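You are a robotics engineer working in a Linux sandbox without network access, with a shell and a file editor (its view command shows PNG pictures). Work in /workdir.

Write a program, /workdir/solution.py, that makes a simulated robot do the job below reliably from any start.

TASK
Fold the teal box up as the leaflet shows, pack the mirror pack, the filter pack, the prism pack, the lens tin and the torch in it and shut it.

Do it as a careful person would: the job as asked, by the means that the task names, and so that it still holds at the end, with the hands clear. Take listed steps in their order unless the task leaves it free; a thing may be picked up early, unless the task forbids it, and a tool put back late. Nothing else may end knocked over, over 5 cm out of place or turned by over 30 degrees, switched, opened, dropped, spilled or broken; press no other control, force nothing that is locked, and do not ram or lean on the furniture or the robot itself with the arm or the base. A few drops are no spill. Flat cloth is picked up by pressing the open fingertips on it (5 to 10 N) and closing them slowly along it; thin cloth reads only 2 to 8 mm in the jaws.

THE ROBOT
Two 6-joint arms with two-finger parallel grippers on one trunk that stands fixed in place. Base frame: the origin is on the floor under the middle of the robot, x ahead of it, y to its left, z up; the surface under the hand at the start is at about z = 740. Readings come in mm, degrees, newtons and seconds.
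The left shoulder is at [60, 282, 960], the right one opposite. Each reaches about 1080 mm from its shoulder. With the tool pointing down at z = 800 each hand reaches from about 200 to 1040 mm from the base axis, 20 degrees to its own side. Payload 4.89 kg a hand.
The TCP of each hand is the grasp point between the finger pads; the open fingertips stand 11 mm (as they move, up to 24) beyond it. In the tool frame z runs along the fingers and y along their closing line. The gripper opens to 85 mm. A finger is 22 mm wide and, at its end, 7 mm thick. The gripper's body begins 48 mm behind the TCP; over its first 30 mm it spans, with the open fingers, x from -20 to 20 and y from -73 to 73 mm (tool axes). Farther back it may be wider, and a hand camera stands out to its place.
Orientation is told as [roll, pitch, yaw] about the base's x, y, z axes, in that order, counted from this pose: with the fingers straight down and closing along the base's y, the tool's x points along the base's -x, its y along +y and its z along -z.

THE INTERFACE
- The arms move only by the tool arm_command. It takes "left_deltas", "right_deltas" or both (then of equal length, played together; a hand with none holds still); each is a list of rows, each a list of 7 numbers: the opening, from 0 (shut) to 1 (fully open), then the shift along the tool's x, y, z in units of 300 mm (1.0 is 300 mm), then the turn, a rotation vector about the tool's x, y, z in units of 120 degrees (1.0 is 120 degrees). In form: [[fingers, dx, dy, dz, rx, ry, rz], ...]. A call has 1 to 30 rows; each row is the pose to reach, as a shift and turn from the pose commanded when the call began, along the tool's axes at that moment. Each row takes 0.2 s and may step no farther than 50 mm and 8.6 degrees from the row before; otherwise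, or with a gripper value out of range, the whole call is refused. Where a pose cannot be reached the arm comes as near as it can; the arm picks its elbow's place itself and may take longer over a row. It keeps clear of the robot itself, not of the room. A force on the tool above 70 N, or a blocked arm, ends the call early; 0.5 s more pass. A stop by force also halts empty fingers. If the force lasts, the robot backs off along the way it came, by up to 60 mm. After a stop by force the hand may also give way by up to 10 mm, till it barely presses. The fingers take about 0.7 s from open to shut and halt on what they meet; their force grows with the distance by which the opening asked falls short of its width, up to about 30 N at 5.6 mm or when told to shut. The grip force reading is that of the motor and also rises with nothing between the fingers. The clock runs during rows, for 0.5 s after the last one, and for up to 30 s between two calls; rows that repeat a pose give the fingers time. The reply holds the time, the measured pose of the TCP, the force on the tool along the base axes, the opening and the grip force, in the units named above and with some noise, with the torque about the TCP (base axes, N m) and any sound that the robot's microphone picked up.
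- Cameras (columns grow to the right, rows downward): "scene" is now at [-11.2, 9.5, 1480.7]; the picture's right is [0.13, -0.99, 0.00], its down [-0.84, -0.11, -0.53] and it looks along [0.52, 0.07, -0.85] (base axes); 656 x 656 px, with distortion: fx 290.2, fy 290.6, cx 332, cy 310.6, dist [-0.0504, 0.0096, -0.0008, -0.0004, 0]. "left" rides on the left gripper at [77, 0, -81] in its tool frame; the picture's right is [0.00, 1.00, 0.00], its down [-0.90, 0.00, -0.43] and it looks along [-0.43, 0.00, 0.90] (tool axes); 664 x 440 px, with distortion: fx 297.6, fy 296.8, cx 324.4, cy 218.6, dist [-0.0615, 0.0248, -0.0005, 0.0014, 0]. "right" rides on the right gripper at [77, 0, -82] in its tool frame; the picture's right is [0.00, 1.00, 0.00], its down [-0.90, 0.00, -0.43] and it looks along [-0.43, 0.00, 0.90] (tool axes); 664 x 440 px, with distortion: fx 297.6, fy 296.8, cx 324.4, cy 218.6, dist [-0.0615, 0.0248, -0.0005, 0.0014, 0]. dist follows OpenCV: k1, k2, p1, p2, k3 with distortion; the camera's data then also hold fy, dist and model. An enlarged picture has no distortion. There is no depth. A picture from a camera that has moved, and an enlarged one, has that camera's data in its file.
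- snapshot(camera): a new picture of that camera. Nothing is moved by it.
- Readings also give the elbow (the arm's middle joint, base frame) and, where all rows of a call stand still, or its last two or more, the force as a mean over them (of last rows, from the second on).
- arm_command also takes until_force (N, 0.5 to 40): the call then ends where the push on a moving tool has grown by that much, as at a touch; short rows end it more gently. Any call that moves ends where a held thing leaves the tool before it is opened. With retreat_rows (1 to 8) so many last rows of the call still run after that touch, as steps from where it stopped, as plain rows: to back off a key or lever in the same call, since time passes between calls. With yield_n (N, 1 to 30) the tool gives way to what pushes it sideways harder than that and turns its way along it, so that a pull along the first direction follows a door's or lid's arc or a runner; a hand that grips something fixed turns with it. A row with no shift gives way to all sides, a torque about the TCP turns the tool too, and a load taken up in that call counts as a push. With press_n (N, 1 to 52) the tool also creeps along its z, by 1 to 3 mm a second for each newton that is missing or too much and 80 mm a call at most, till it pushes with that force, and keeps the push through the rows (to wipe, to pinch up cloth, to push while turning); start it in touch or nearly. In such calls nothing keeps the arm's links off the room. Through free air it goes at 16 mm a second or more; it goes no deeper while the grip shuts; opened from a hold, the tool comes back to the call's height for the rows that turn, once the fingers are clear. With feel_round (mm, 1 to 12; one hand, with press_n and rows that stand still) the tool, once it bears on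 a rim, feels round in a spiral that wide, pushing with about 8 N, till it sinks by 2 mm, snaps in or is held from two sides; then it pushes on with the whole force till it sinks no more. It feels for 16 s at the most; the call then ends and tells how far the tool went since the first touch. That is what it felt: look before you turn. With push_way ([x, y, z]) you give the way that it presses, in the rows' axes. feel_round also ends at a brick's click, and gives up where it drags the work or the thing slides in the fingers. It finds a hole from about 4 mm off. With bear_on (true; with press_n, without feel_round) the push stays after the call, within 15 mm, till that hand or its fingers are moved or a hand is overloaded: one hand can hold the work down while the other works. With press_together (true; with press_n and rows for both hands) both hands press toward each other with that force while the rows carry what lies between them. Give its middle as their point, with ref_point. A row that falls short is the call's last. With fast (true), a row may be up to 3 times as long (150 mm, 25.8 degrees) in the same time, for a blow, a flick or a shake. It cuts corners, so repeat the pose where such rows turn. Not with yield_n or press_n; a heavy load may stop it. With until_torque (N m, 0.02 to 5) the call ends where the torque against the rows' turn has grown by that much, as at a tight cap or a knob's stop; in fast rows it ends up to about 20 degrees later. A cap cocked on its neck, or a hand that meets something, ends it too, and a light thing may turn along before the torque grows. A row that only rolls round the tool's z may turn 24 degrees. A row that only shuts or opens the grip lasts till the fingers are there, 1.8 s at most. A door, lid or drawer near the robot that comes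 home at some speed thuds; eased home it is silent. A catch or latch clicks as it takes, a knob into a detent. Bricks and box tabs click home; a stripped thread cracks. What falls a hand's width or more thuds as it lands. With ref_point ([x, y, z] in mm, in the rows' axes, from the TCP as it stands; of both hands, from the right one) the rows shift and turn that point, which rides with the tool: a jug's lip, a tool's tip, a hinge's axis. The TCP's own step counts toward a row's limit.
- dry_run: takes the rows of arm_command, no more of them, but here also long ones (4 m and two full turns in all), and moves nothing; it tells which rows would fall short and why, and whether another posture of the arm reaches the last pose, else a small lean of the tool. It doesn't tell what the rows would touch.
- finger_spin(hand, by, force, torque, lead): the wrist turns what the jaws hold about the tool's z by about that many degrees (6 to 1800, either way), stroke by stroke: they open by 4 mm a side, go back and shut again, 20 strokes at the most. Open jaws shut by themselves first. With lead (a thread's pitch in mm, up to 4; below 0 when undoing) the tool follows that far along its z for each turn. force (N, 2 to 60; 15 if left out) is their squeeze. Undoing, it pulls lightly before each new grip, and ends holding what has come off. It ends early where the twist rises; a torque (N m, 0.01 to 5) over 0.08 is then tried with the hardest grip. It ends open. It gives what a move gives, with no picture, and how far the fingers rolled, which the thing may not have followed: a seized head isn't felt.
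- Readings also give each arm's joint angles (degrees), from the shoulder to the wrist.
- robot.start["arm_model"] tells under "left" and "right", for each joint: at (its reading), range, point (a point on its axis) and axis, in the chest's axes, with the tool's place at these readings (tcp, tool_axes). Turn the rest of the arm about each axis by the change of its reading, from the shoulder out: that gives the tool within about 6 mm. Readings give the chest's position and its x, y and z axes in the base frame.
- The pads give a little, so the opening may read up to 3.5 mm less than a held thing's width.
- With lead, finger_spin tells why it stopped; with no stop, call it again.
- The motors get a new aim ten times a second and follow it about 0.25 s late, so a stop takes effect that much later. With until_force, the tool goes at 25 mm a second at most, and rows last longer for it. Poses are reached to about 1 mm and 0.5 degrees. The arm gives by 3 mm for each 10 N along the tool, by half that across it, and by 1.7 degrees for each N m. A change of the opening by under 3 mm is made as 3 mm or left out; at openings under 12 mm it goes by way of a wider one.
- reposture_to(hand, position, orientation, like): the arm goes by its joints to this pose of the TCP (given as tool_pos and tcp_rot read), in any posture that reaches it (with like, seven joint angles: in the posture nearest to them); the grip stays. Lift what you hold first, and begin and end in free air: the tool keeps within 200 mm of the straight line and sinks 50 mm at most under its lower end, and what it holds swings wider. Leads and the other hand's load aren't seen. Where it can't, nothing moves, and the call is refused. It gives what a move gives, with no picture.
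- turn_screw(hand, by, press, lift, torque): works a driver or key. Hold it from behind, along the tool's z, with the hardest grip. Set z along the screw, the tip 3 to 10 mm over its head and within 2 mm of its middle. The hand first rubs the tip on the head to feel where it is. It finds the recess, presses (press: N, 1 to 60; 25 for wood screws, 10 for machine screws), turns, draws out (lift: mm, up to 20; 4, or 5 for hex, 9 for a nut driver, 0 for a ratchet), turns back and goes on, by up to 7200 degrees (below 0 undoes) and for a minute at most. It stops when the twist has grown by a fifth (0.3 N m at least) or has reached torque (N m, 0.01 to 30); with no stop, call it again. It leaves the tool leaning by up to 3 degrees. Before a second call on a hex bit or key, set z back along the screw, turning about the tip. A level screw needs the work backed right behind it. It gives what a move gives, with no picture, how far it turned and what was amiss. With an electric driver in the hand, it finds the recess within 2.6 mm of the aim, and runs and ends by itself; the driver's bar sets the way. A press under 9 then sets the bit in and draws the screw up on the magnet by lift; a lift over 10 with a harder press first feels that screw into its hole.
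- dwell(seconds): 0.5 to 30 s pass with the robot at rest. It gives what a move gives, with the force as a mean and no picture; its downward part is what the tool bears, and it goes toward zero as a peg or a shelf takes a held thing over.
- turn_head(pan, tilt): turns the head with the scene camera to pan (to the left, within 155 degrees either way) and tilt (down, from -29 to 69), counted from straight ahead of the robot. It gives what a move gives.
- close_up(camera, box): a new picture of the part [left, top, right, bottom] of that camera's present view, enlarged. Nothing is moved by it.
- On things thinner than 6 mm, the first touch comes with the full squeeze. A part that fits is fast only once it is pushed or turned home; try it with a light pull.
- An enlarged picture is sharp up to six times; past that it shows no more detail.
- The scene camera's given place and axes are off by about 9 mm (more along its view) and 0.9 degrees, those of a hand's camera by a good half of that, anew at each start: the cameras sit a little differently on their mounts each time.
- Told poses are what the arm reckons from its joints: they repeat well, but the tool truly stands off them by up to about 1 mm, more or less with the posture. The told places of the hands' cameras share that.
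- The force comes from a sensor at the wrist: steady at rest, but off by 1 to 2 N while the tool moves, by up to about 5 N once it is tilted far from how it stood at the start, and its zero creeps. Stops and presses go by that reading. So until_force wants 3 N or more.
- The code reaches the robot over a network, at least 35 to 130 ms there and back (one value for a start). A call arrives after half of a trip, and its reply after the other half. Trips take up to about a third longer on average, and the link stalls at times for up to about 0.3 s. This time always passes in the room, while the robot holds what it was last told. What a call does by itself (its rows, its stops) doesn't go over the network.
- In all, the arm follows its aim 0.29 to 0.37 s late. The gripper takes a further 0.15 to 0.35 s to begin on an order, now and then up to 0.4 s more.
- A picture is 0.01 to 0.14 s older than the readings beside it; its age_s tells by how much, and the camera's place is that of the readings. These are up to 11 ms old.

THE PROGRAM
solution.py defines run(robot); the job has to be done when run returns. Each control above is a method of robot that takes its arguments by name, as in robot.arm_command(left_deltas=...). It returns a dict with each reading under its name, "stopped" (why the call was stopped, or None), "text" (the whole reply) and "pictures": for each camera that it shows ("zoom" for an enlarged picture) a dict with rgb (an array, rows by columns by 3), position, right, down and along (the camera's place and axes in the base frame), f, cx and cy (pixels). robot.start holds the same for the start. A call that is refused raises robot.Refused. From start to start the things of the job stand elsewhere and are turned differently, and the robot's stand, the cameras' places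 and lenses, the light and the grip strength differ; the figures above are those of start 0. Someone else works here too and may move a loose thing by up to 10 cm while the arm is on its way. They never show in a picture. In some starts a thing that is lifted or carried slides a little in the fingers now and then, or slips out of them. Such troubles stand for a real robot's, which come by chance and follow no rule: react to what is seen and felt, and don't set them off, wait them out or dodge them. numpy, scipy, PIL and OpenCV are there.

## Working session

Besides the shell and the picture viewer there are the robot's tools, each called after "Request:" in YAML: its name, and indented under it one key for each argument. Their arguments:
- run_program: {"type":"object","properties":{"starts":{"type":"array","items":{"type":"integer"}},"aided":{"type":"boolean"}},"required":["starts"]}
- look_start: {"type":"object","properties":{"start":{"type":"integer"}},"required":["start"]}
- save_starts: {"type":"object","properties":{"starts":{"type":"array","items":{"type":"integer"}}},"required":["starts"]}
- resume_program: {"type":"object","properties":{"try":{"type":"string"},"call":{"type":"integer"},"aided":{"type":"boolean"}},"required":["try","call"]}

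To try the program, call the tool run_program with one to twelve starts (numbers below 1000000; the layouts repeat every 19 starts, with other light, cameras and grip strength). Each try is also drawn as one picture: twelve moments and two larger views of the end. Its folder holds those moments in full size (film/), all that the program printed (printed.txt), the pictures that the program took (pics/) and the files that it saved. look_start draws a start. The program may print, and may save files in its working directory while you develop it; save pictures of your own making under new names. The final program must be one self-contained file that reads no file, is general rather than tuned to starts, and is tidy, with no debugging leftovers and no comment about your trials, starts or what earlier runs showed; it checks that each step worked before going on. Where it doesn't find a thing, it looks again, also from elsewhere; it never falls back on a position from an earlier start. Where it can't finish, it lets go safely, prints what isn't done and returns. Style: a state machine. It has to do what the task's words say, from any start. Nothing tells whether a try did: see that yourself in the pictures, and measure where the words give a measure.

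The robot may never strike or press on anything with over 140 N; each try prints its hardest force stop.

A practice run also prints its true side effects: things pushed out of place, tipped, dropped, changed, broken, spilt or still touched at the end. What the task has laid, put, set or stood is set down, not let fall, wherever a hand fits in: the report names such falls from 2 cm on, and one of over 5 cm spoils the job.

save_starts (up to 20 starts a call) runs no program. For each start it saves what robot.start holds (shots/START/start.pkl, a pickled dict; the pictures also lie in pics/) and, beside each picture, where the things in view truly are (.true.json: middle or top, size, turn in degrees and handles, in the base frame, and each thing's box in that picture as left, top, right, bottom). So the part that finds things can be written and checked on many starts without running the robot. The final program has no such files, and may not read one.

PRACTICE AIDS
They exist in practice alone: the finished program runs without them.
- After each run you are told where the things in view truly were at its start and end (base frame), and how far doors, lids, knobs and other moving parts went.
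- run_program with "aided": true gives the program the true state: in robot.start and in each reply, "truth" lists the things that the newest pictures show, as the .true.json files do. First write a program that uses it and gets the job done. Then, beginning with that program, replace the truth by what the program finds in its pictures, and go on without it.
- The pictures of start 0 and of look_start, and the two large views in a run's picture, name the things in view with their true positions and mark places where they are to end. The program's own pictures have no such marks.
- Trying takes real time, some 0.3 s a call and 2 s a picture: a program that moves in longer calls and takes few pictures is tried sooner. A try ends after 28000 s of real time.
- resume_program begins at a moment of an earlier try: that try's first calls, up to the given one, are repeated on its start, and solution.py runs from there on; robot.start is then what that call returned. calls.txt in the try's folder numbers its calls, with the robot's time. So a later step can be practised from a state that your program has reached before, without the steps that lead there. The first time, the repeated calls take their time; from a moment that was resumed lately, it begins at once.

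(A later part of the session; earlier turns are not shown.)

```bash
cd /workdir && sed -n 280,412p dev/final/60_job.py
```

```text
            poses = {lifter: [crease.pose((55, 130)), crease.pose((62, -5)), crease.over(152, 40)],
                     OTHER[lifter]: [shifted(hold, 60 * Z), hold, hold]}
            ways = {hand: route(hand, self.arms.pose[hand], self.placed(way[0]), TABLE + 130)[1:]
                    + [self.placed(pose) for pose in way[1:]] for hand, way in poses.items()}
            if self.arms.can_reach(ways):
                return self.raise_side(lifter, side, crease, hold)
        raise Trouble("no side of the blank is in reach")

    def raise_second_side(self):
        side = min(self.flat_sides(), key=lambda side: self.box[f"{side} side"])
        self.raise_side(*self.side_plan(side, side, 0))

    def raise_side(self, hand, side, crease, hold):
        """Lift a side and bend it far past the upright, so that it springs back to stand."""
        self.expected = {f"{side} side": 86, f"{side} front ear": -12, f"{side} back ear": -12}
        self.hold_down(OTHER[hand], hold, 30, crease.pose((55, 130)))
        crease, radius = self.pry_up(hand, crease, self.box[f"{side} side"], 11)
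        self.go(hand, *(crease.under(angle, radius, 5.5) for angle in range(10, 51, 5)), crease.pose((12, 30)), step=4)
        self.go(hand, *(crease.over(angle, 40.3) for angle in (*range(90, 147, 8), 152)), step=6, rest=1)
        self.arms.wait(SETTING_TIME)
        self.go(hand, *(crease.over(angle, 40.3) for angle in range(152, 89, -10)),
                crease.pose((15, 38)), crease.pose((30, 42)), crease.pose((30, 90)), step=12)

    def open_ears(self):
        return [(side, end) for side, end in EARS if self.box[f"{side} {end} ear"] < 68]

    def fold_ears(self):
        """Sweep the open ears of one side inward, which pushes the side out; then set it upright again."""
        hand = self.open_ears()[0][0]
        ends = [end for side, end in self.open_ears() if side == hand]
        self.expected = {f"{hand} side": 87, **{f"{hand} {end} ear": 83 for end in ends}}
        hover = Pose(vec(0, SIGN[hand] * 130, 170), upright(-90 * SIGN[hand]), OPEN)
        self.hold_down(OTHER[hand], holding_pose(0, -30 * SIGN[hand], -90 * SIGN[hand], 20), 25, hover)
        for end in ends:
            way, last = (-1, 137) if end == "front" else (1, 145)
            self.travel(hand, ear_pose(hand, way, -40, last), 75)
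            self.go(hand, *(ear_pose(hand, way, a, last) for a in (*range(-24, last, 12), last)), step=10, rest=1)
            self.arms.wait(SETTING_TIME)
            self.go(hand, *(ear_pose(hand, way, a, last) for a in (*range(last, 62, -15), 62)), step=15)
        beside = side_crease(hand).pose((16, 38))
        self.travel(hand, beside, 90)
        self.arms.touch(hand, self.placed(side_crease(hand).over(100, 40)), 5.0)
        self.arms.wait(3)
        self.go(hand, beside, shifted(beside, 70 * Z), step=15)

    def raise_front_wall(self):
        """Lift the front wall and bend its top over the ears."""
        self.expected = {"front wall": 52, "wall top": 31, "inner wall": 16}
        self.hold_down("left", holding_pose(35, 30, 70, 25), 30, FRONT_CREASE.pose((110, 130)))
        crease, radius = self.pry_up("right", FRONT_CREASE, self.box["front wall"], 8)
        angles = (6, 10, 14, 18, 22, 28, 34, 40, 50, 60, 70, 80, 90)
        radii = np.interp(angles, (6, 22), (radius, crease.length - 2))
        self.go("right", *(crease.under(a, radius, 6 + a / 12) for a, radius in zip(angles, radii)), step=6)
        self.go("right", *(crease.over(angle, 44, 47.8) for angle in (110, 135, 160, 180)), step=6, rest=1)
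        self.arms.wait(SETTING_TIME)
        self.go("right", *(crease.over(angle, 44, 47.8) for angle in (160, 135, 110)),
                crease.pose((10, 90)), crease.pose((55, 85)), crease.pose((65, 120)), step=12)

    def front_stands(self):
        return self.box["front wall"] > 80 and self.box["wall top"] + self.box["inner wall"] > 160

    def front_is_locked(self):
        """Both tabs were heard to click home and the wall stays up, or it stands with its top level."""
        if self.arms.clicks >= 2:
            return self.box["front wall"] > 80
        return self.front_stands() and self.box["wall top"] > 86

    def roll_front_wall(self):
        """Roll the inner wall down between the fingers, then press its tabs into their slots."""
        self.expected = {"front wall": 89, "wall top": 89, "inner wall": 90}
        self.hold_down("left", holding_pose(35, 30, 70, 25), 35, Pose(vec(-130, -30, 170), upright(90), OPEN))
        if not self.front_stands():
            self.roll_inner_wall()
        for u, v in ((-87, -10), (-85.5, -48), (-84, -10)):
            top = Pose(vec(u, v, 62), upright(90), 0.0)
            self.go("right", shifted(top, 18 * Z), rest=2)
            self.go("right", top)
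            self.go("right", shifted(top, -24 * Z), step=2, rest=3)
            self.arms.rise("right", TABLE + 80)

    def roll_inner_wall(self):
        """The tabs drag on the floor at the end, so the hand helps the fingers by pulling till the wall is shut."""
        self.arms.clicks = 0
        edge = self.box.to_box(self.box.outline_points()[EDGE_PANEL == list(PANELS).index("inner wall")])
        u, _, w = edge[edge[:, 2].argmax()]
        self.go("right", astride_pose(u - 25, 130, 60), astride_pose(u - 25, min(w - 14, 80), 60))
        self.go("right", *(astride_pose(*stage) for stage in ROLL[:2]), step=12, rest=1)
        for stage in ROLL[2:]:
            self.go("right", astride_pose(*stage), step=4, rest=1)
            if self.arms.force("right")[2] > 32:
                raise Trouble("a finger has landed on the front wall")
        for pull in (0, 2, 4, 6, 8, 10):
            self.go("right", astride_pose(-85.5 - pull, 9, 5), step=2, rest=4)
            if self.arms.opening("right") < 11:
                break
        shut = self.arms.opening("right") < 12.5
        self.go("right", astride_pose(-85.5, 9, 5), step=2)
        self.arms.grip("right", 34.0)
        self.arms.rise("right", TABLE + 85)
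        if not shut:
            raise Trouble("the inner wall doesn't go home")
        self.box = self.box.changed({f"{side} {part}": 89 for side in HANDS for part in ("side", "front ear")})

    def hold_for_lid(self, hover):
        self.hold_down("right", holding_pose(-28, -30, -105, 25), 35, hover)

    def hold_under_lid(self):
        height = self.headroom() - TABLE + 10
        self.hold_for_lid(Pose(vec(140, 60, max(height, 200)), upright(-90), OPEN))

    def lift_lid(self):
        """Bend the lid up off the table, so that its wings can be pinched."""
        self.expected = {"back wall": 0, "lid": 23, "flap": 1}
        self.hold_for_lid(LID_CREASE.pose((LID_CREASE.length - 30, 170)))
        crease, radius = self.pry_up("left", LID_CREASE, self.box["lid"], 7)
        angles = (3, 6, 9, 12, 16, 20, 25, 30, 35, 40, 46, 52, 58, 62)
        self.go("left", *(crease.under(a, radius, 6 + max(0, a - 25) / 2) for a in angles), step=15, rest=1)
        self.arms.wait(SETTING_TIME)
        self.go("left", *(crease.under(angle, crease.length, 22) for angle in (55, 45, 35, 25)),
                crease.pose((crease.length + 12, 75)), crease.pose((crease.length + 12, 150)), step=25)

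    def pinch(self, pose):
        """Close the left hand on a panel of the lid."""
        self.travel("left", backed(pose, 55))
        self.go("left", backed(pose, 35))
        if self.arms.touch("left", self.placed(pose), 6.0):
            raise Trouble("a finger has met the panel's edge")
        if not 1.5 < self.arms.grip("left", 0.0) < 6:
            raise Trouble("the panel is not in the fingers")

    def unpinch(self):
        self.arms.grip("left", 30.0)
        self.arms.move({"left": [backed(self.arms.pose["left"], 75)]})
```

```bash
cd /workdir && cat dev/final/40_arms.py; cat dev/t_roll.py; cat dev/sum.sh; python3 dev/t_roll.py 057
```

```text
# ---------------------------------------------------------------------------- moving the hands

TIP = 24.0
OPEN = 85.0
HALF_FINGER = 11.0
FINGER_SPAN = 92.0
GIVE = 0.4
DOWN = np.diag([-1.0, 1.0, -1.0])

Pose = namedtuple("Pose", "tip axes opening")


class Trouble(Exception):
    """A step did not go as it should."""


def setback(opening):
    """How far the fingertips draw back from their shut place as they open."""
    return 57 * (0.995 - np.sqrt(1 - (opening / 114 - 0.101) ** 2))


def fingers_at(point, axes, opening):
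    """The pose whose opened fingertips lie to both sides of a point."""
    return Pose(point + axes[:, 2] * setback(opening), axes, opening)


def upright(yaw, lean=0.0, toward=0.0):
    """Tool axes with the fingers down and the hand leaning toward a heading."""
    return turn(turn(Z, toward) @ Y, lean) @ turn(Z, yaw) @ DOWN


def shifted(pose, shift):
    return pose._replace(tip=pose.tip + shift)


def backed(pose, distance):
    return shifted(pose, -distance * pose.axes[:, 2])


def at_height(pose, z):
    return pose._replace(tip=vec(pose.tip[0], pose.tip[1], z))


def between(a, b, part):
    return Pose(a.tip + part * (b.tip - a.tip), a.axes @ rotation(part * rotation_vector(a.axes.T @ b.axes)), b.opening)


def from_shoulder(hand, point):
    return point[:2] - (60.0, 420.0 * SIGN[hand])


def bearing(hand, point):
    """The tool's yaw over a point when the wrist is in the middle of its range."""
    x, y = from_shoulder(hand, point)
    return np.degrees(np.arctan2(y, x) + SIGN[hand] * np.arcsin(min(1, 133 / np.hypot(x, y))))


def wrist_yaw(hand, pose):
    """The tool's yaw, counted on from the middle of the wrist's range."""
    q = pose.axes @ DOWN
    middle = bearing(hand, pose.tip)
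    return middle + wrap(np.degrees(np.arctan2(q[1, 0] - q[0, 1], q[0, 0] + q[1, 1])) - middle)


def route(hand, start, goal, height):
    """The way to a pose at a height, with the wrist turning inside its range."""
    ends = [at_height(pose, max(height, pose.tip[2])) for pose in (start, goal)]
    yaws = [wrist_yaw(hand, pose) for pose in ends]
    middle = between(*(pose._replace(axes=turn(Z, -yaw) @ pose.axes) for pose, yaw in zip(ends, yaws)), 0.5)
    return [ends[0], middle._replace(axes=turn(Z, np.mean(yaws)) @ middle.axes), ends[1], goal]


class Arms:
    """Moves the hands through poses of the base frame and keeps what is commanded and what was read."""

    def __init__(self, robot):
        self.robot, self.reading = robot, robot.start
        self.pose = {hand: self.measured(hand) for hand in HANDS}
        self.clicks = 0

    def measured(self, hand):
        axes = Rotation.from_euler("xyz", self.reading[f"{hand}_tcp_rot"], degrees=True).as_matrix() @ DOWN
        return Pose(self.reading[f"{hand}_tool_pos"] + TIP * axes[:, 2], axes, min(OPEN, self.opening(hand)))

    def opening(self, hand):
        return self.reading[f"{hand}_opening"]

    def force(self, hand):
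        return vec(*self.reading[f"{hand}_wrist_force"])

    def note(self, reply):
        self.reading = reply
        self.clicks += sum(line.count("click") for line in reply["text"].splitlines() if "heard" in line)
        return reply

    def resync(self, hand):
        self.pose[hand] = self.measured(hand)._replace(opening=self.pose[hand].opening)

    def deltas(self, rows):
        def row(start, pose):
            shift = start.axes.T @ (backed(pose, TIP).tip - backed(start, TIP).tip) / 300
            return [float(n) for n in (pose.opening / OPEN, *shift, *rotation_vector(start.axes.T @ pose.axes) / 120)]

        return {f"{hand}_deltas": [row(self.pose[hand], pose) for pose in poses] for hand, poses in rows.items()}

    def rows(self, ways, step, swing):
        """The ways, cut into rows of at most a step and a swing, the hands in time with each other."""
        rows = {hand: [self.pose[hand]] for hand in ways}
        for goals in zip(*ways.values()):
            legs = [(poses[-1], goal) for poses, goal in zip(rows.values(), goals)]
            size = max(max(np.linalg.norm(b.tip - a.tip) / step,
                           np.linalg.norm(rotation_vector(a.axes.T @ b.axes)) / swing) for a, b in legs)
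            count = max(1, int(np.ceil(size - 0.01)))
            for poses, (a, b) in zip(rows.values(), legs):
                poses += [between(a, b, (k + 1) / count) for k in range(count)]
        return {hand: poses[1:] for hand, poses in rows.items()}

    def move(self, ways, step=40.0, swing=8.0, rest=0):
        """Take each hand along its way; a stop because the fingers lost touch with something is passed over."""
        rows = self.rows({hand: way + way[-1:] * rest for hand, way in ways.items()}, step, swing)
        stops = 0
        while any(rows.values()):
            part = {hand: poses[:20] for hand, poses in rows.items()}
            reply = self.note(self.robot.arm_command(**self.deltas(part)))
            stop = reply["stopped"]
            if not stop and "out of reach" not in reply["text"]:
                self.pose.update({hand: poses[-1] for hand, poses in part.items()})
                rows = {hand: poses[20:] for hand, poses in rows.items()}
                continue
            for hand in HANDS if stop else ways:
                self.resync(hand)
            stops += 1
            if "left the tool" not in (stop or "") or stops > 5:
                raise Trouble(stop or "a pose is out of reach")
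            done = int(re.search(r"row (\d+)|$", stop).group(1) or 0)
            rows = self.rows({hand: poses[done:] or poses[-1:] for hand, poses in rows.items()}, step, swing)

    def touch(self, hand, goal, force=3.0):
        """Go straight toward a pose till something is felt; tells whether it was."""
        start = self.pose[hand]
        rows = self.rows({hand: [goal]}, max(4.0, np.linalg.norm(goal.tip - start.tip) / 29), 8.0)
        stop = self.note(self.robot.arm_command(**self.deltas(rows), until_force=force))["stopped"]
        way = goal.tip - start.tip
        self.pose[hand] = between(start, goal, (self.measured(hand).tip - start.tip) @ way / (way @ way) if stop else 1)
        if stop and "as was asked" not in stop:
            self.resync(hand)
            raise Trouble(stop)
        return bool(stop)

    def bear_down(self, hand, force):
        """Press straight down with a force, and keep pressing till the hand is moved."""
        down = [float(n) for n in -self.pose[hand].axes[2]]
        rows = self.deltas({hand: [self.pose[hand]] * 3})
        self.note(self.robot.arm_command(**rows, press_n=force, bear_on=True, push_way=down))

    def grip(self, hand, opening):
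        self.move({hand: [self.pose[hand]._replace(opening=opening)]}, rest=1)
        return self.opening(hand)

    def rise(self, hand, height):
        """Lift a hand straight up out of touch, and take up its pose afresh if it has strayed from the commanded."""
        if self.pose[hand].tip[2] < height - 1:
            clear = at_height(self.pose[hand], min(height, self.pose[hand].tip[2] + 25))
            self.move({hand: [between(self.pose[hand], clear, 0.5), clear, at_height(clear, height)]}, rest=1)
        if np.linalg.norm(self.measured(hand).tip - self.pose[hand].tip) > 2.5:
            self.resync(hand)

    def travel(self, hand, goal, height):
        self.rise(hand, height)
        self.move({hand: route(hand, self.pose[hand], goal, height)[1:]}, step=45, rest=1)

    def can_reach(self, ways):
        return "short" not in self.robot.dry_run(**self.deltas(ways))["text"]

    def wait(self, seconds):
        self.note(self.robot.dwell(seconds=seconds))


import glob,re,sys,pickle
for d in sorted(sum((glob.glob(f'/workdir/runs/{a}_*') for a in sys.argv[1:]),[])):
    L=open(d+'/log.txt').read().split('== ')
    rf=[s for s in L if s.startswith('raise_front_wall')]; ro=[s for s in L if s.startswith('roll_front_wall')]
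    if not ro: continue
    tri=lambda s:[tuple(map(int,m)) for m in re.findall(r'fw=(-?\d+) wt=(-?\d+) iw=(-?\d+) @',s)]
    D=[r for r in pickle.load(open(d+'/data.pkl','rb')) if r['kind']=='inspect' and r['expected'].get('front wall')==52]
    T=D[-1]['truth'] if D else {}
    a=max(tri(rf[-1]),key=lambda t:t[1]+t[2]) if rf else None
    seq=[t for t in tri(ro[-1]) if t[0]>70][:9]
    print(d[-12:],'sides',[round(T.get(k,0)) for k in('left side','right side','left front ear','right front ear')],'bend',a,' '.join(f'{t[1]}/{t[2]}' for t in seq),'clicks',sum(l.count('click') for l in ro[-1].splitlines() if 'heard' in l))
#!/bin/bash
# sum.sh RUNNO : troubles and sequence of each start
for d in /workdir/runs/$1_start*; do echo "--- $(basename $d)"; f=$d/log.txt
grep "^== " $f | awk '{print $2}' | uniq -c | awk '{printf "%s%s ", $2, ($1>1?"x"$1:"")}'; echo
grep -nE "^[a-zA-Z_]+: |OFF|Trace|Error|left the tool|thud|SIDE" $f | grep -vE "OFF (lfe|rfe|lbe|rbe|,)+ " | sed -e 's/cpu[0-9.]* //' | cut -c1-${2:-170} | head -${3:-12}; tail -1 $f | cut -c1-100; done
057_start124 sides [87, 86, 85, 84] bend (89, 77, 13) 61/4 77/8 92/10 97/11 98/23 98/43 98/54 97/60 96/63 clicks 2
057_start125 sides [86, 87, 81, 82] bend (81, 80, 18) 63/8 75/15 92/15 96/16 98/25 98/43 98/56 97/61 90/72 clicks 2
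057_start126 sides [87, 87, 82, 82] bend (79, 91, 11) 72/4 85/9 93/15 91/21 90/37 97/45 97/57 96/63 85/80 clicks 2
057_start127 sides [85, 85, 83, 83] bend (91, 61, 28) 46/15 62/23 73/31 82/29 96/27 98/41 98/53 97/60 93/67 clicks 2
057_start128 sides [87, 87, 85, 85] bend (90, 76, 13) 58/5 74/10 91/11 96/13 98/23 98/43 98/55 97/62 92/68 clicks 2
057_start129 sides [84, 84, 82, 82] bend (91, 55, 34) 41/20 55/28 56/45 64/45 78/46 96/44 97/53 98/60 96/63 clicks 0
057_start130 sides [86, 86, 84, 84] bend (91, 72, 18) 52/10 69/15 84/19 92/16 98/22 97/41 98/41 97/52 98/54 clicks 2
057_start131 sides [87, 86, 85, 84] bend (91, 75, 13) 57/4 74/8 91/10 97/11 98/22 98/42 98/42 97/53 98/53 clicks 2
057_start132 sides [85, 85, 83, 83] bend (91, 60, 30) 45/16 60/24 69/33 78/32 92/31 98/40 98/53 97/60 94/66 clicks 2
057_start133 sides [87, 86, 85, 85] bend (91, 77, 12) 58/3 75/8 91/10 97/11 98/24 98/43 97/54 97/62 97/62 clicks 2
057_start134 sides [87, 87, 85, 85] bend (91, 79, 11) 57/3 75/8 91/10 97/11 98/23 98/42 97/54 97/56 97/62 clicks 2
057_start135 sides [87, 87, 85, 85] bend (90, 78, 11) 58/4 75/9 92/10 97/11 98/24 98/42 98/52 97/61 90/72 clicks 2
```

```bash
cd /workdir && bash dev/sum.sh 057 200 14
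```

```text
--- 057_start124
find_blank raise_first_side slide_box raise_second_side fold_earsx2 raise_front_wall roll_front_wall slide_box lift_lid raise_back_wall fold_wingx2 fold_flap pack_goodx5 guide_wings_in tuck_flap press_lid parkx2 
44:  INSPECT #48 101s x=403.3(-2.7) y=252.4(-0.6) heading=13.3(+0.3) ls=87.3(-0.3) lfe=-16.1(-1.0) lbe=-12.0(+3.1) agree 95.5,98.3 OFF x  
57:  INSPECT #61 125s x=515.4(-2.6) y=288.7(-0.3) heading=0.4(+0.4) agree 95.8,97.9 OFF x  
81:  INSPECT #85 184s x=516.7(-2.3) y=290.1(+0.1) heading=0.8(-0.2) rs=86.5(+0.1) rfe=-12.8(-1.1) rbe=-12.6(-0.9) agree 96.0,96.1 OFF x  
111:  INSPECT #115 272s x=517.2(-2.8) y=290.5(-0.5) heading=0.8(-0.2) rs=87.0(+0.2) rfe=81.0(+0.9) rbe=90.1(+2.2) agree 93.8,92.6 OFF x  
168:  INSPECT #172 436s x=519.8(-2.2) y=291.5(-0.5) heading=1.0(-0.0) fw=51.4(+1.0) wt=32.3(-13.2) iw=15.5(+14.0) agree 84.9,90.5 OFF x,wt,iw  
208:  INSPECT #212 511s x=520.7(-2.3) y=292.7(-0.3) heading=0.7(-0.3) fw=89.3(-0.1) wt=88.4(-4.6) iw=90.0(+3.9) agree 93.6,89.6 OFF x  
221:  INSPECT #225 534s x=439.7(-2.3) y=290.7(-0.3) heading=0.1(+0.1) agree 94.0,89.1 OFF x  
246:  INSPECT #250 597s x=439.9(-2.1) y=291.5(-0.5) heading=0.5(+0.5) bw=1.4(+1.4) lid=21.9(-2.0) flap=0.9(-0.5) agree 91.4,91.3 OFF x  
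268:  INSPECT #272 655s x=440.6(-2.4) y=292.2(+0.2) heading=0.6(-0.4) bw=42.9(-1.0) lid=25.1(+0.6) lw=4.2(+0.8) agree 88.8,84.1 OFF x  
291:  INSPECT #295 708s x=441.5(-2.5) y=292.6(-0.4) heading=0.9(-0.1) bw=44.2(-0.4) lid=23.8(-0.1) lw=70.9(+0.2) agree 86.9,87.5 OFF x  
315:  INSPECT #319 766s x=442.2(-2.8) y=293.7(-0.3) heading=1.3(+0.3) bw=43.6(-0.7) lid=24.8(+0.4) rw=69.6(-0.3) agree 86.7,88.7 OFF x  
338:  INSPECT #342 826s x=443.3(-2.7) y=294.1(-0.9) heading=1.6(+0.6) bw=34.4(-1.2) lid=26.0(+1.2) flap=71.8(-0.9) agree 89.1,88.8 OFF x  
366:  INSPECT #369 875s x=443.7(-2.3) y=294.8(-0.2) heading=1.5(+0.5) agree 86.7,87.0 OFF x ['mirr'] 
396:  INSPECT #396 925s x=443.6(-2.4) y=294.5(-0.5) heading=1.6(+0.6) agree 85.6,87.3 OFF x ['filt', 'mirr'] 
The box is packed and shut.
--- 057_start125
find_blank raise_first_side slide_box raise_second_side slide_box fold_earsx2 raise_front_wall roll_front_wall slide_box lift_lid raise_back_wall fold_wingx2 fold_flap pack_goodx7 guide_wings_in tuck_flap press_lid parkx2 
182:  INSPECT #186 475s x=518.0(-1.0) y=290.8(+0.8) heading=0.5(+0.5) fw=38.8(+0.8) wt=33.2(-10.9) iw=17.3(+11.6) agree 87.7,86.7 OFF wt,iw  
415:pack_good: the prism pack is not in the fingers
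439:    #434 1031s R -0.3,-159.6,41.0 F 0.6,-0.5,0.1 g0/0 |  @446,295 !! stopped in row 15 (right hand): the held thing left the tool; the commanded pose is now the measured one
441:pack_good: a good has slipped out of the fingers
461:  GOOD prism pack pic452 reach 280: ('462.4,67.3,744.0', -15.9, 'SIDE') truth ([463.0, 67.0, 751.0], -18.0)
597:  INSPECT #571 1282s x=439.7(-0.3) y=297.3(+0.3) heading=2.1(+0.1) bw=86.7(-1.1) lid=84.1(+0.4) flap=75.6(-16.7) agree 86.9,95.6 OFF flap ['filt', 'lens', 'mirr', 'pris', 'torc'] 
609:  INSPECT #583 1309s x=439.6(-0.4) y=299.8(+2.8) heading=2.1(+0.1) bw=86.3(-1.3) lid=91.4(-1.2) flap=88.0(+1.0) agree 82.2,69.1 OFF y ['filt', 'lens', 'mirr', 'pris', 'torc'] 
The box is packed and shut.
--- 057_start126
find_blank raise_first_side slide_box raise_second_side fold_earsx2 raise_front_wall roll_front_wall slide_box lift_lid raise_back_wall fold_wingx2 fold_flap pack_goodx5 guide_wings_in tuck_flap press_lid parkx2 
168:  INSPECT #172 434s x=518.1(-0.9) y=288.9(-0.1) heading=1.0(+0.0) fw=37.4(+0.5) wt=34.2(-14.9) iw=17.1(+16.3) agree 88.0,89.5 OFF wt,iw  
533:  INSPECT #512 1136s x=439.9(-1.1) y=296.5(+1.5) heading=2.2(+0.2) bw=89.3(-1.2) lid=79.9(+0.4) flap=80.0(-15.8) agree 83.2,93.5 OFF flap ['filt', 'lens', 'mirr', 'pris', 'torc'] 
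545:  INSPECT #524 1163s x=440.0(-1.0) y=298.6(+3.6) heading=2.4(+0.4) bw=88.4(-1.4) lid=91.8(+1.6) flap=88.0(-1.9) agree 83.9,69.8 OFF y ['filt', 'lens', 'mirr', 'pris', 'torc'] 
The box is packed and shut.
--- 057_start127
find_blank raise_first_side slide_box raise_second_side fold_earsx2 raise_front_wall roll_front_wall slide_box lift_lid raise_back_wall fold_wingx2 fold_flap pack_goodx7 guide_wings_in tuck_flap press_lid parkx2 
168:  INSPECT #172 436s x=520.1(+0.1) y=288.0(-1.0) heading=0.4(+0.4) fw=42.5(-9.3) wt=36.7(+0.5) iw=22.8(+10.3) agree 87.0,72.9 OFF fw,iw  
377:pack_good: the filter pack is not in the fingers
578:  INSPECT #554 1217s x=436.9(-0.1) y=297.2(+1.2) heading=2.5(-0.5) bw=88.1(-0.8) lid=80.5(-0.0) flap=78.8(-15.1) agree 84.7,95.8 OFF flap ['filt', 'lens', 'mirr', 'pris', 'torc'] 
590:  INSPECT #566 1243s x=436.7(-0.3) y=299.1(+3.1) heading=2.5(-0.5) bw=87.2(-1.1) lid=90.8(-1.0) flap=88.0(+0.0) agree 84.8,69.1 OFF y ['filt', 'lens', 'mirr', 'pris', 'torc'] 
The box is packed and shut.
--- 057_start128
find_blank raise_first_side slide_box raise_second_side fold_earsx2 raise_front_wall roll_front_wall slide_box lift_lid raise_back_wall fold_wingx2 fold_flap pack_goodx5 guide_wings_in tuck_flap press_lid parkx2 
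167:  INSPECT #171 444s x=519.6(-1.4) y=291.1(+0.1) heading=0.8(-0.2) fw=52.4(+1.2) wt=31.6(-11.8) iw=15.3(+11.9) agree 80.3,87.6 OFF wt,iw  
531:  INSPECT #510 1162s x=435.3(-1.7) y=293.5(+0.5) heading=0.8(-0.2) bw=88.5(-0.8) lid=80.3(+0.0) flap=79.5(-15.0) agree 84.3,94.4 OFF flap ['filt', 'lens', 'mirr', 'pris', 'torc'] 
543:  INSPECT #522 1188s x=435.3(-1.7) y=295.9(+2.9) heading=0.8(-0.2) bw=87.4(-1.3) lid=90.4(-1.0) flap=88.0(-0.5) agree 85.7,69.2 OFF y ['filt', 'lens', 'mirr', 'pris', 'torc'] 
The box is packed and shut.
--- 057_start129
find_blank raise_first_side slide_box raise_second_side fold_earsx2 raise_front_wall roll_front_wall slide_box lift_lid raise_back_wall fold_wingx5 fold_flap pack_goodx14 guide_wings_in parkx2 
167:  INSPECT #171 445s x=519.9(-0.1) y=287.6(-2.4) heading=1.4(+0.4) fw=44.0(-7.8) wt=35.1(+3.3) iw=22.0(+5.7) agree 83.4,69.8 OFF y,fw  
208:  INSPECT #212 523s x=520.6(-0.4) y=291.1(+1.1) heading=0.6(+0.6) fw=88.6(-1.1) wt=88.2(+18.3) iw=90.0(-17.4) agree 91.7,90.3 OFF wt,iw  
221:  INSPECT #225 547s x=439.6(-0.4) y=290.8(+0.8) heading=0.3(+0.3) wt=88.2(+18.2) iw=90.0(-16.8) agree 88.1,91.4 OFF wt,iw  
246:  INSPECT #250 610s x=439.5(-0.5) y=291.6(+0.6) heading=0.6(+0.6) wt=88.2(+18.2) iw=90.0(-15.5) bw=0.7(+0.7) lid=23.1(-0.8) flap=0.1(-1.3) agree 92.4,90.4 OFF wt,iw  
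268:  INSPECT #272 668s x=439.8(-1.2) y=291.4(-0.6) heading=1.4(+0.4) fw=88.6(+36.3) wt=88.2(+34.8) iw=90.0(+26.0) bw=43.5(-0.3) lid=25.7(+0.1) lw=0.3(-0.1) agree 72.7,61.2 OFF fw,wt,iw  
273:fold_wing: the finger has met something else than the floor
282:  INSPECT #285 700s x=439.4(-0.6) y=290.5(-0.5) heading=1.6(+0.6) fw=88.6(+36.8) wt=88.2(+35.7) iw=90.0(+25.8) bw=43.9(+0.2) lid=25.1(-0.5) lw=-1.4(-1.8) agree 70.1,58.8 OFF fw,wt,iw  
287:fold_wing: the finger has met something else than the floor
296:  INSPECT #298 731s x=439.1(-0.9) y=290.5(-0.5) heading=1.6(+0.6) fw=88.6(+37.1) wt=88.2(+35.6) iw=90.0(+25.8) bw=43.7(+0.1) lid=25.3(-0.3) lw=-1.5(-1.9) agree 70.5,60.0 OFF fw,wt,iw  
301:fold_wing: the finger has met something else than the floor
310:  INSPECT #311 762s x=438.7(-1.3) y=290.1(-0.9) heading=1.6(+0.6) fw=88.6(+37.7) wt=88.2(+35.4) iw=90.0(+25.8) bw=43.5(-0.0) lid=25.4(-0.2) lw=-1.4(-1.8) agree 71.2,60.4 OFF fw,wt,iw  
334:  INSPECT #335 819s x=437.5(-1.5) y=289.8(-1.2) heading=2.0(+1.0) fw=88.6(+39.2) wt=88.2(+35.1) iw=90.0(+25.8) bw=43.5(+0.5) lid=25.4(-0.8) lw=70.2(-0.8) agree 69.6,61.3 OFF fw,wt,iw  
358:  INSPECT #359 877s x=437.0(-1.0) y=289.8(-1.2) heading=2.7(+0.7) fw=88.6(+41.3) wt=88.2(+35.3) iw=90.0(+25.8) bw=42.5(+0.3) lid=26.7(-0.4) rw=68.9(+0.3) agree 71.2,62.1 OFF fw,wt,iw  
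381:  INSPECT #382 939s x=437.3(-0.7) y=290.4(-1.6) heading=2.8(+0.8) fw=88.6(+43.7) wt=88.2(+34.4) iw=90.0(+25.8) bw=34.2(-0.0) lid=26.8(+0.2) flap=71.4(-1.2) agree 65.4,62.0 OFF fw,wt,iw  
Not done: guiding the wings into the box; tucking the flap in; pressing the lid shut.
--- 057_start130
find_blank raise_first_side slide_box raise_second_side fold_earsx2 raise_front_wall roll_front_wall slide_box lift_lid raise_back_wall fold_wingx2 fold_flap pack_goodx6 guide_wings_in tuck_flap press_lid parkx2 
177:  INSPECT #181 474s x=519.6(+0.6) y=289.7(+0.7) heading=1.1(+0.1) fw=47.9(-3.6) wt=33.9(-6.8) iw=18.9(+11.6) agree 84.7,88.5 OFF wt,iw  
190:    #193 500s l 36.0,30.2,7.1 F -4.1,-0.9,35.0 g0/31 | R -76.9,-8.7,23.9 F -1.7,0.2,-1.9 g31/4 | fw=89 wt=97 iw=41 @520,289 !! stopped in row 5 (right hand): the held thing left the tool; the comm
192:    #195 503s l 36.1,30.2,7.1 F -3.9,-0.9,34.5 g0/31 | R -78.5,-9.4,16.8 F -1.2,0.0,-0.4 g28/3 | fw=90 wt=97 iw=52 @520,289 !! stopped in row 3 (right hand): the held thing left the tool; the comm
194:    #197 507s l 36.3,30.2,7.1 F -4.0,-0.4,35.4 g0/30 | R -81.0,-10.3,10.4 F 2.0,0.2,-0.6 g26/2 | fw=88 wt=87 iw=72 @520,289 !! stopped in row 2 (right hand): the held thing left the tool; the comm
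197:    #200 512s l 36.4,30.4,7.1 F -3.6,-0.4,34.6 g0/31 | R -88.0,-9.7,10.0 F -0.0,-0.2,-0.4 g14/0 | fw=90 wt=79 iw=100 @520,289 !! stopped in row 2 (right hand): the held thing left the tool; the co
455:pack_good: the lens tin is not where it was
579:  INSPECT #552 1240s x=437.1(-0.9) y=290.7(+0.7) heading=2.4(+0.4) bw=89.1(+0.5) lid=80.8(-0.2) flap=76.8(-16.8) agree 83.2,88.6 OFF flap ['filt', 'lens', 'mirr', 'pris', 'torc'] 
591:  INSPECT #564 1266s x=437.0(-1.0) y=292.1(+2.1) heading=2.3(+0.3) bw=87.6(-0.4) lid=91.7(-0.4) flap=88.0(+0.4) agree 76.8,69.1 OFF y ['filt', 'lens', 'mirr', 'pris', 'torc'] 
The box is packed and shut.
--- 057_start131
find_blank raise_first_side slide_box raise_second_side fold_earsx2 raise_front_wall roll_front_wall slide_box lift_lid raise_back_wall fold_wingx2 fold_flap slide_box pack_goodx5 guide_wings_in tuck_flap press_lid parkx2 
168:  INSPECT #172 430s x=519.7(-0.3) y=292.6(+0.6) heading=0.5(+0.5) fw=52.1(+0.8) wt=31.1(-13.2) iw=15.1(+13.6) agree 86.2,89.6 OFF wt,iw  
181:    #184 454s l 36.4,29.4,7.0 F -5.9,-2.8,36.6 g0/34 | R -76.5,-9.2,21.9 F -1.2,1.6,2.3 g32/3 | fw=89 wt=98 iw=42 @520,292 !! stopped in row 5 (right hand): the held thing left the tool; the comma
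183:    #186 456s l 36.5,29.4,7.0 F -5.8,-3.1,36.6 g0/33 | R -78.5,-9.7,17.1 F -0.3,1.6,-2.8 g27/4 | fw=89 wt=97 iw=53 @520,293 !! stopped in row 3 (right hand): the held thing left the tool; the comm
554:  INSPECT #533 1147s x=431.5(-0.5) y=290.5(+0.5) heading=1.2(+0.2) bw=88.5(-1.0) lid=80.0(+0.2) flap=79.3(-15.4) agree 86.1,94.8 OFF flap ['filt', 'lens', 'mirr', 'pris', 'torc'] 
566:  INSPECT #545 1173s x=431.3(-0.7) y=292.7(+2.7) heading=1.1(+0.1) bw=87.5(-1.2) lid=90.3(-1.1) flap=88.0(-0.5) agree 82.9,69.8 OFF y ['filt', 'lens', 'mirr', 'pris', 'torc'] 
The box is packed and shut.
--- 057_start132
find_blank raise_first_side slide_box raise_second_side fold_earsx2 raise_front_wall roll_front_wall slide_box lift_lid raise_back_wall fold_wingx2 fold_flap pack_goodx5 guide_wings_in tuck_flap press_lid parkx2 
174:  INSPECT #178 463s x=522.1(+0.1) y=287.8(-1.2) heading=0.7(+0.7) fw=44.6(-7.3) wt=36.3(+1.0) iw=21.2(+7.8) agree 89.3,71.4 OFF fw,iw  
543:  INSPECT #522 1166s x=439.3(+0.3) y=295.3(+0.3) heading=0.7(-0.3) bw=87.5(-0.6) lid=83.1(-0.3) flap=76.5(-16.2) agree 87.0,94.6 OFF flap ['filt', 'lens', 'mirr', 'pris', 'torc'] 
555:  INSPECT #534 1192s x=439.3(+0.3) y=297.7(+2.7) heading=0.7(-0.3) bw=86.9(-0.8) lid=91.0(-1.4) flap=88.0(+0.7) agree 83.1,69.8 OFF y ['filt', 'lens', 'mirr', 'pris', 'torc'] 
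The box is packed and shut.
--- 057_start133
find_blank raise_first_side slide_box raise_second_side fold_earsx2 raise_front_wall roll_front_wall slide_box lift_lid raise_back_wall fold_wingx2 fold_flap pack_goodx5 guide_wings_in tuck_flap press_lid parkx2 
168:  INSPECT #172 430s x=520.0(-1.0) y=287.6(-1.4) heading=0.3(+0.3) fw=49.7(-1.8) wt=32.0(-13.3) iw=19.1(+17.6) agree 82.1,79.2 OFF wt,iw  
183:    #186 459s l 36.7,29.8,6.6 F -6.6,-3.3,35.1 g0/18 | R -79.8,-9.8,10.6 F 1.7,2.2,-0.3 g24/2 | fw=89 wt=97 iw=62 @522,290 !! stopped in row 2 (right hand): the held thing left the tool; the comma
532:  INSPECT #511 1130s x=438.2(-0.8) y=291.2(-1.8) heading=-0.8(+0.2) bw=89.1(-1.3) lid=80.1(+0.6) flap=80.7(-15.0) agree 82.6,94.0 OFF flap ['filt', 'lens', 'mirr', 'pris', 'torc'] 
544:  INSPECT #523 1156s x=438.2(-0.8) y=293.0(+0.0) heading=-0.8(+0.2) bw=88.2(-1.6) lid=89.1(-1.0) flap=80.7(-9.3) agree 84.0,69.9 OFF flap ['filt', 'lens', 'mirr', 'pris', 'torc'] 
The box is packed and shut.
--- 057_start134
find_blank raise_first_side slide_box raise_second_side fold_earsx2 raise_front_wall roll_front_wall slide_box lift_lid raise_back_wall fold_wingx2 fold_flap pack_goodx7 guide_wings_in tuck_flap press_lid parkx2 
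168:  INSPECT #172 442s x=518.8(-1.2) y=288.1(-0.9) heading=0.2(+0.2) fw=49.4(-2.2) wt=32.9(-12.1) iw=18.4(+16.9) agree 84.1,82.7 OFF wt,iw  
182:    #185 470s l 35.7,31.1,6.7 F -6.3,0.0,36.7 g0/17 | R -76.9,-10.0,13.2 F 1.5,1.6,1.2 g29/2 | fw=89 wt=97 iw=54 @520,289 !! stopped in row 3 (right hand): the held thing left the tool; the comman
402:pack_good: the prism pack is not in the fingers
583:  INSPECT #555 1248s x=434.7(-1.3) y=293.5(-0.5) heading=-0.7(-0.7) bw=88.5(-1.1) lid=80.6(+0.3) flap=80.4(-14.4) agree 89.7,95.8 OFF flap ['filt', 'lens', 'mirr', 'pris', 'torc'] 
The box is packed and shut.
--- 057_start135
find_blank raise_first_side slide_box raise_second_side fold_earsx2 raise_front_wall roll_front_wall slide_box lift_lid raise_back_wall fold_wingx2 fold_flap pack_goodx5 guide_wings_in tuck_flap press_lid parkx2 
168:  INSPECT #172 442s x=519.2(-0.8) y=293.9(+0.9) heading=0.3(+0.3) fw=50.6(-0.6) wt=31.7(-12.7) iw=16.5(+15.0) agree 84.1,82.2 OFF wt,iw  
535:  INSPECT #514 1164s x=434.5(-0.5) y=298.1(+1.1) heading=-0.2(-0.2) bw=87.4(-0.8) lid=81.7(+0.2) flap=78.2(-14.9) agree 84.1,95.5 OFF flap ['filt', 'lens', 'mirr', 'pris', 'torc'] 
547:  INSPECT #526 1191s x=434.7(-0.3) y=300.4(+3.4) heading=-0.3(-0.3) bw=86.3(-1.1) lid=91.6(-1.5) flap=88.0(+1.5) agree 82.8,69.2 OFF y ['filt', 'lens', 'mirr', 'pris', 'torc'] 
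The box is packed and shut.
```

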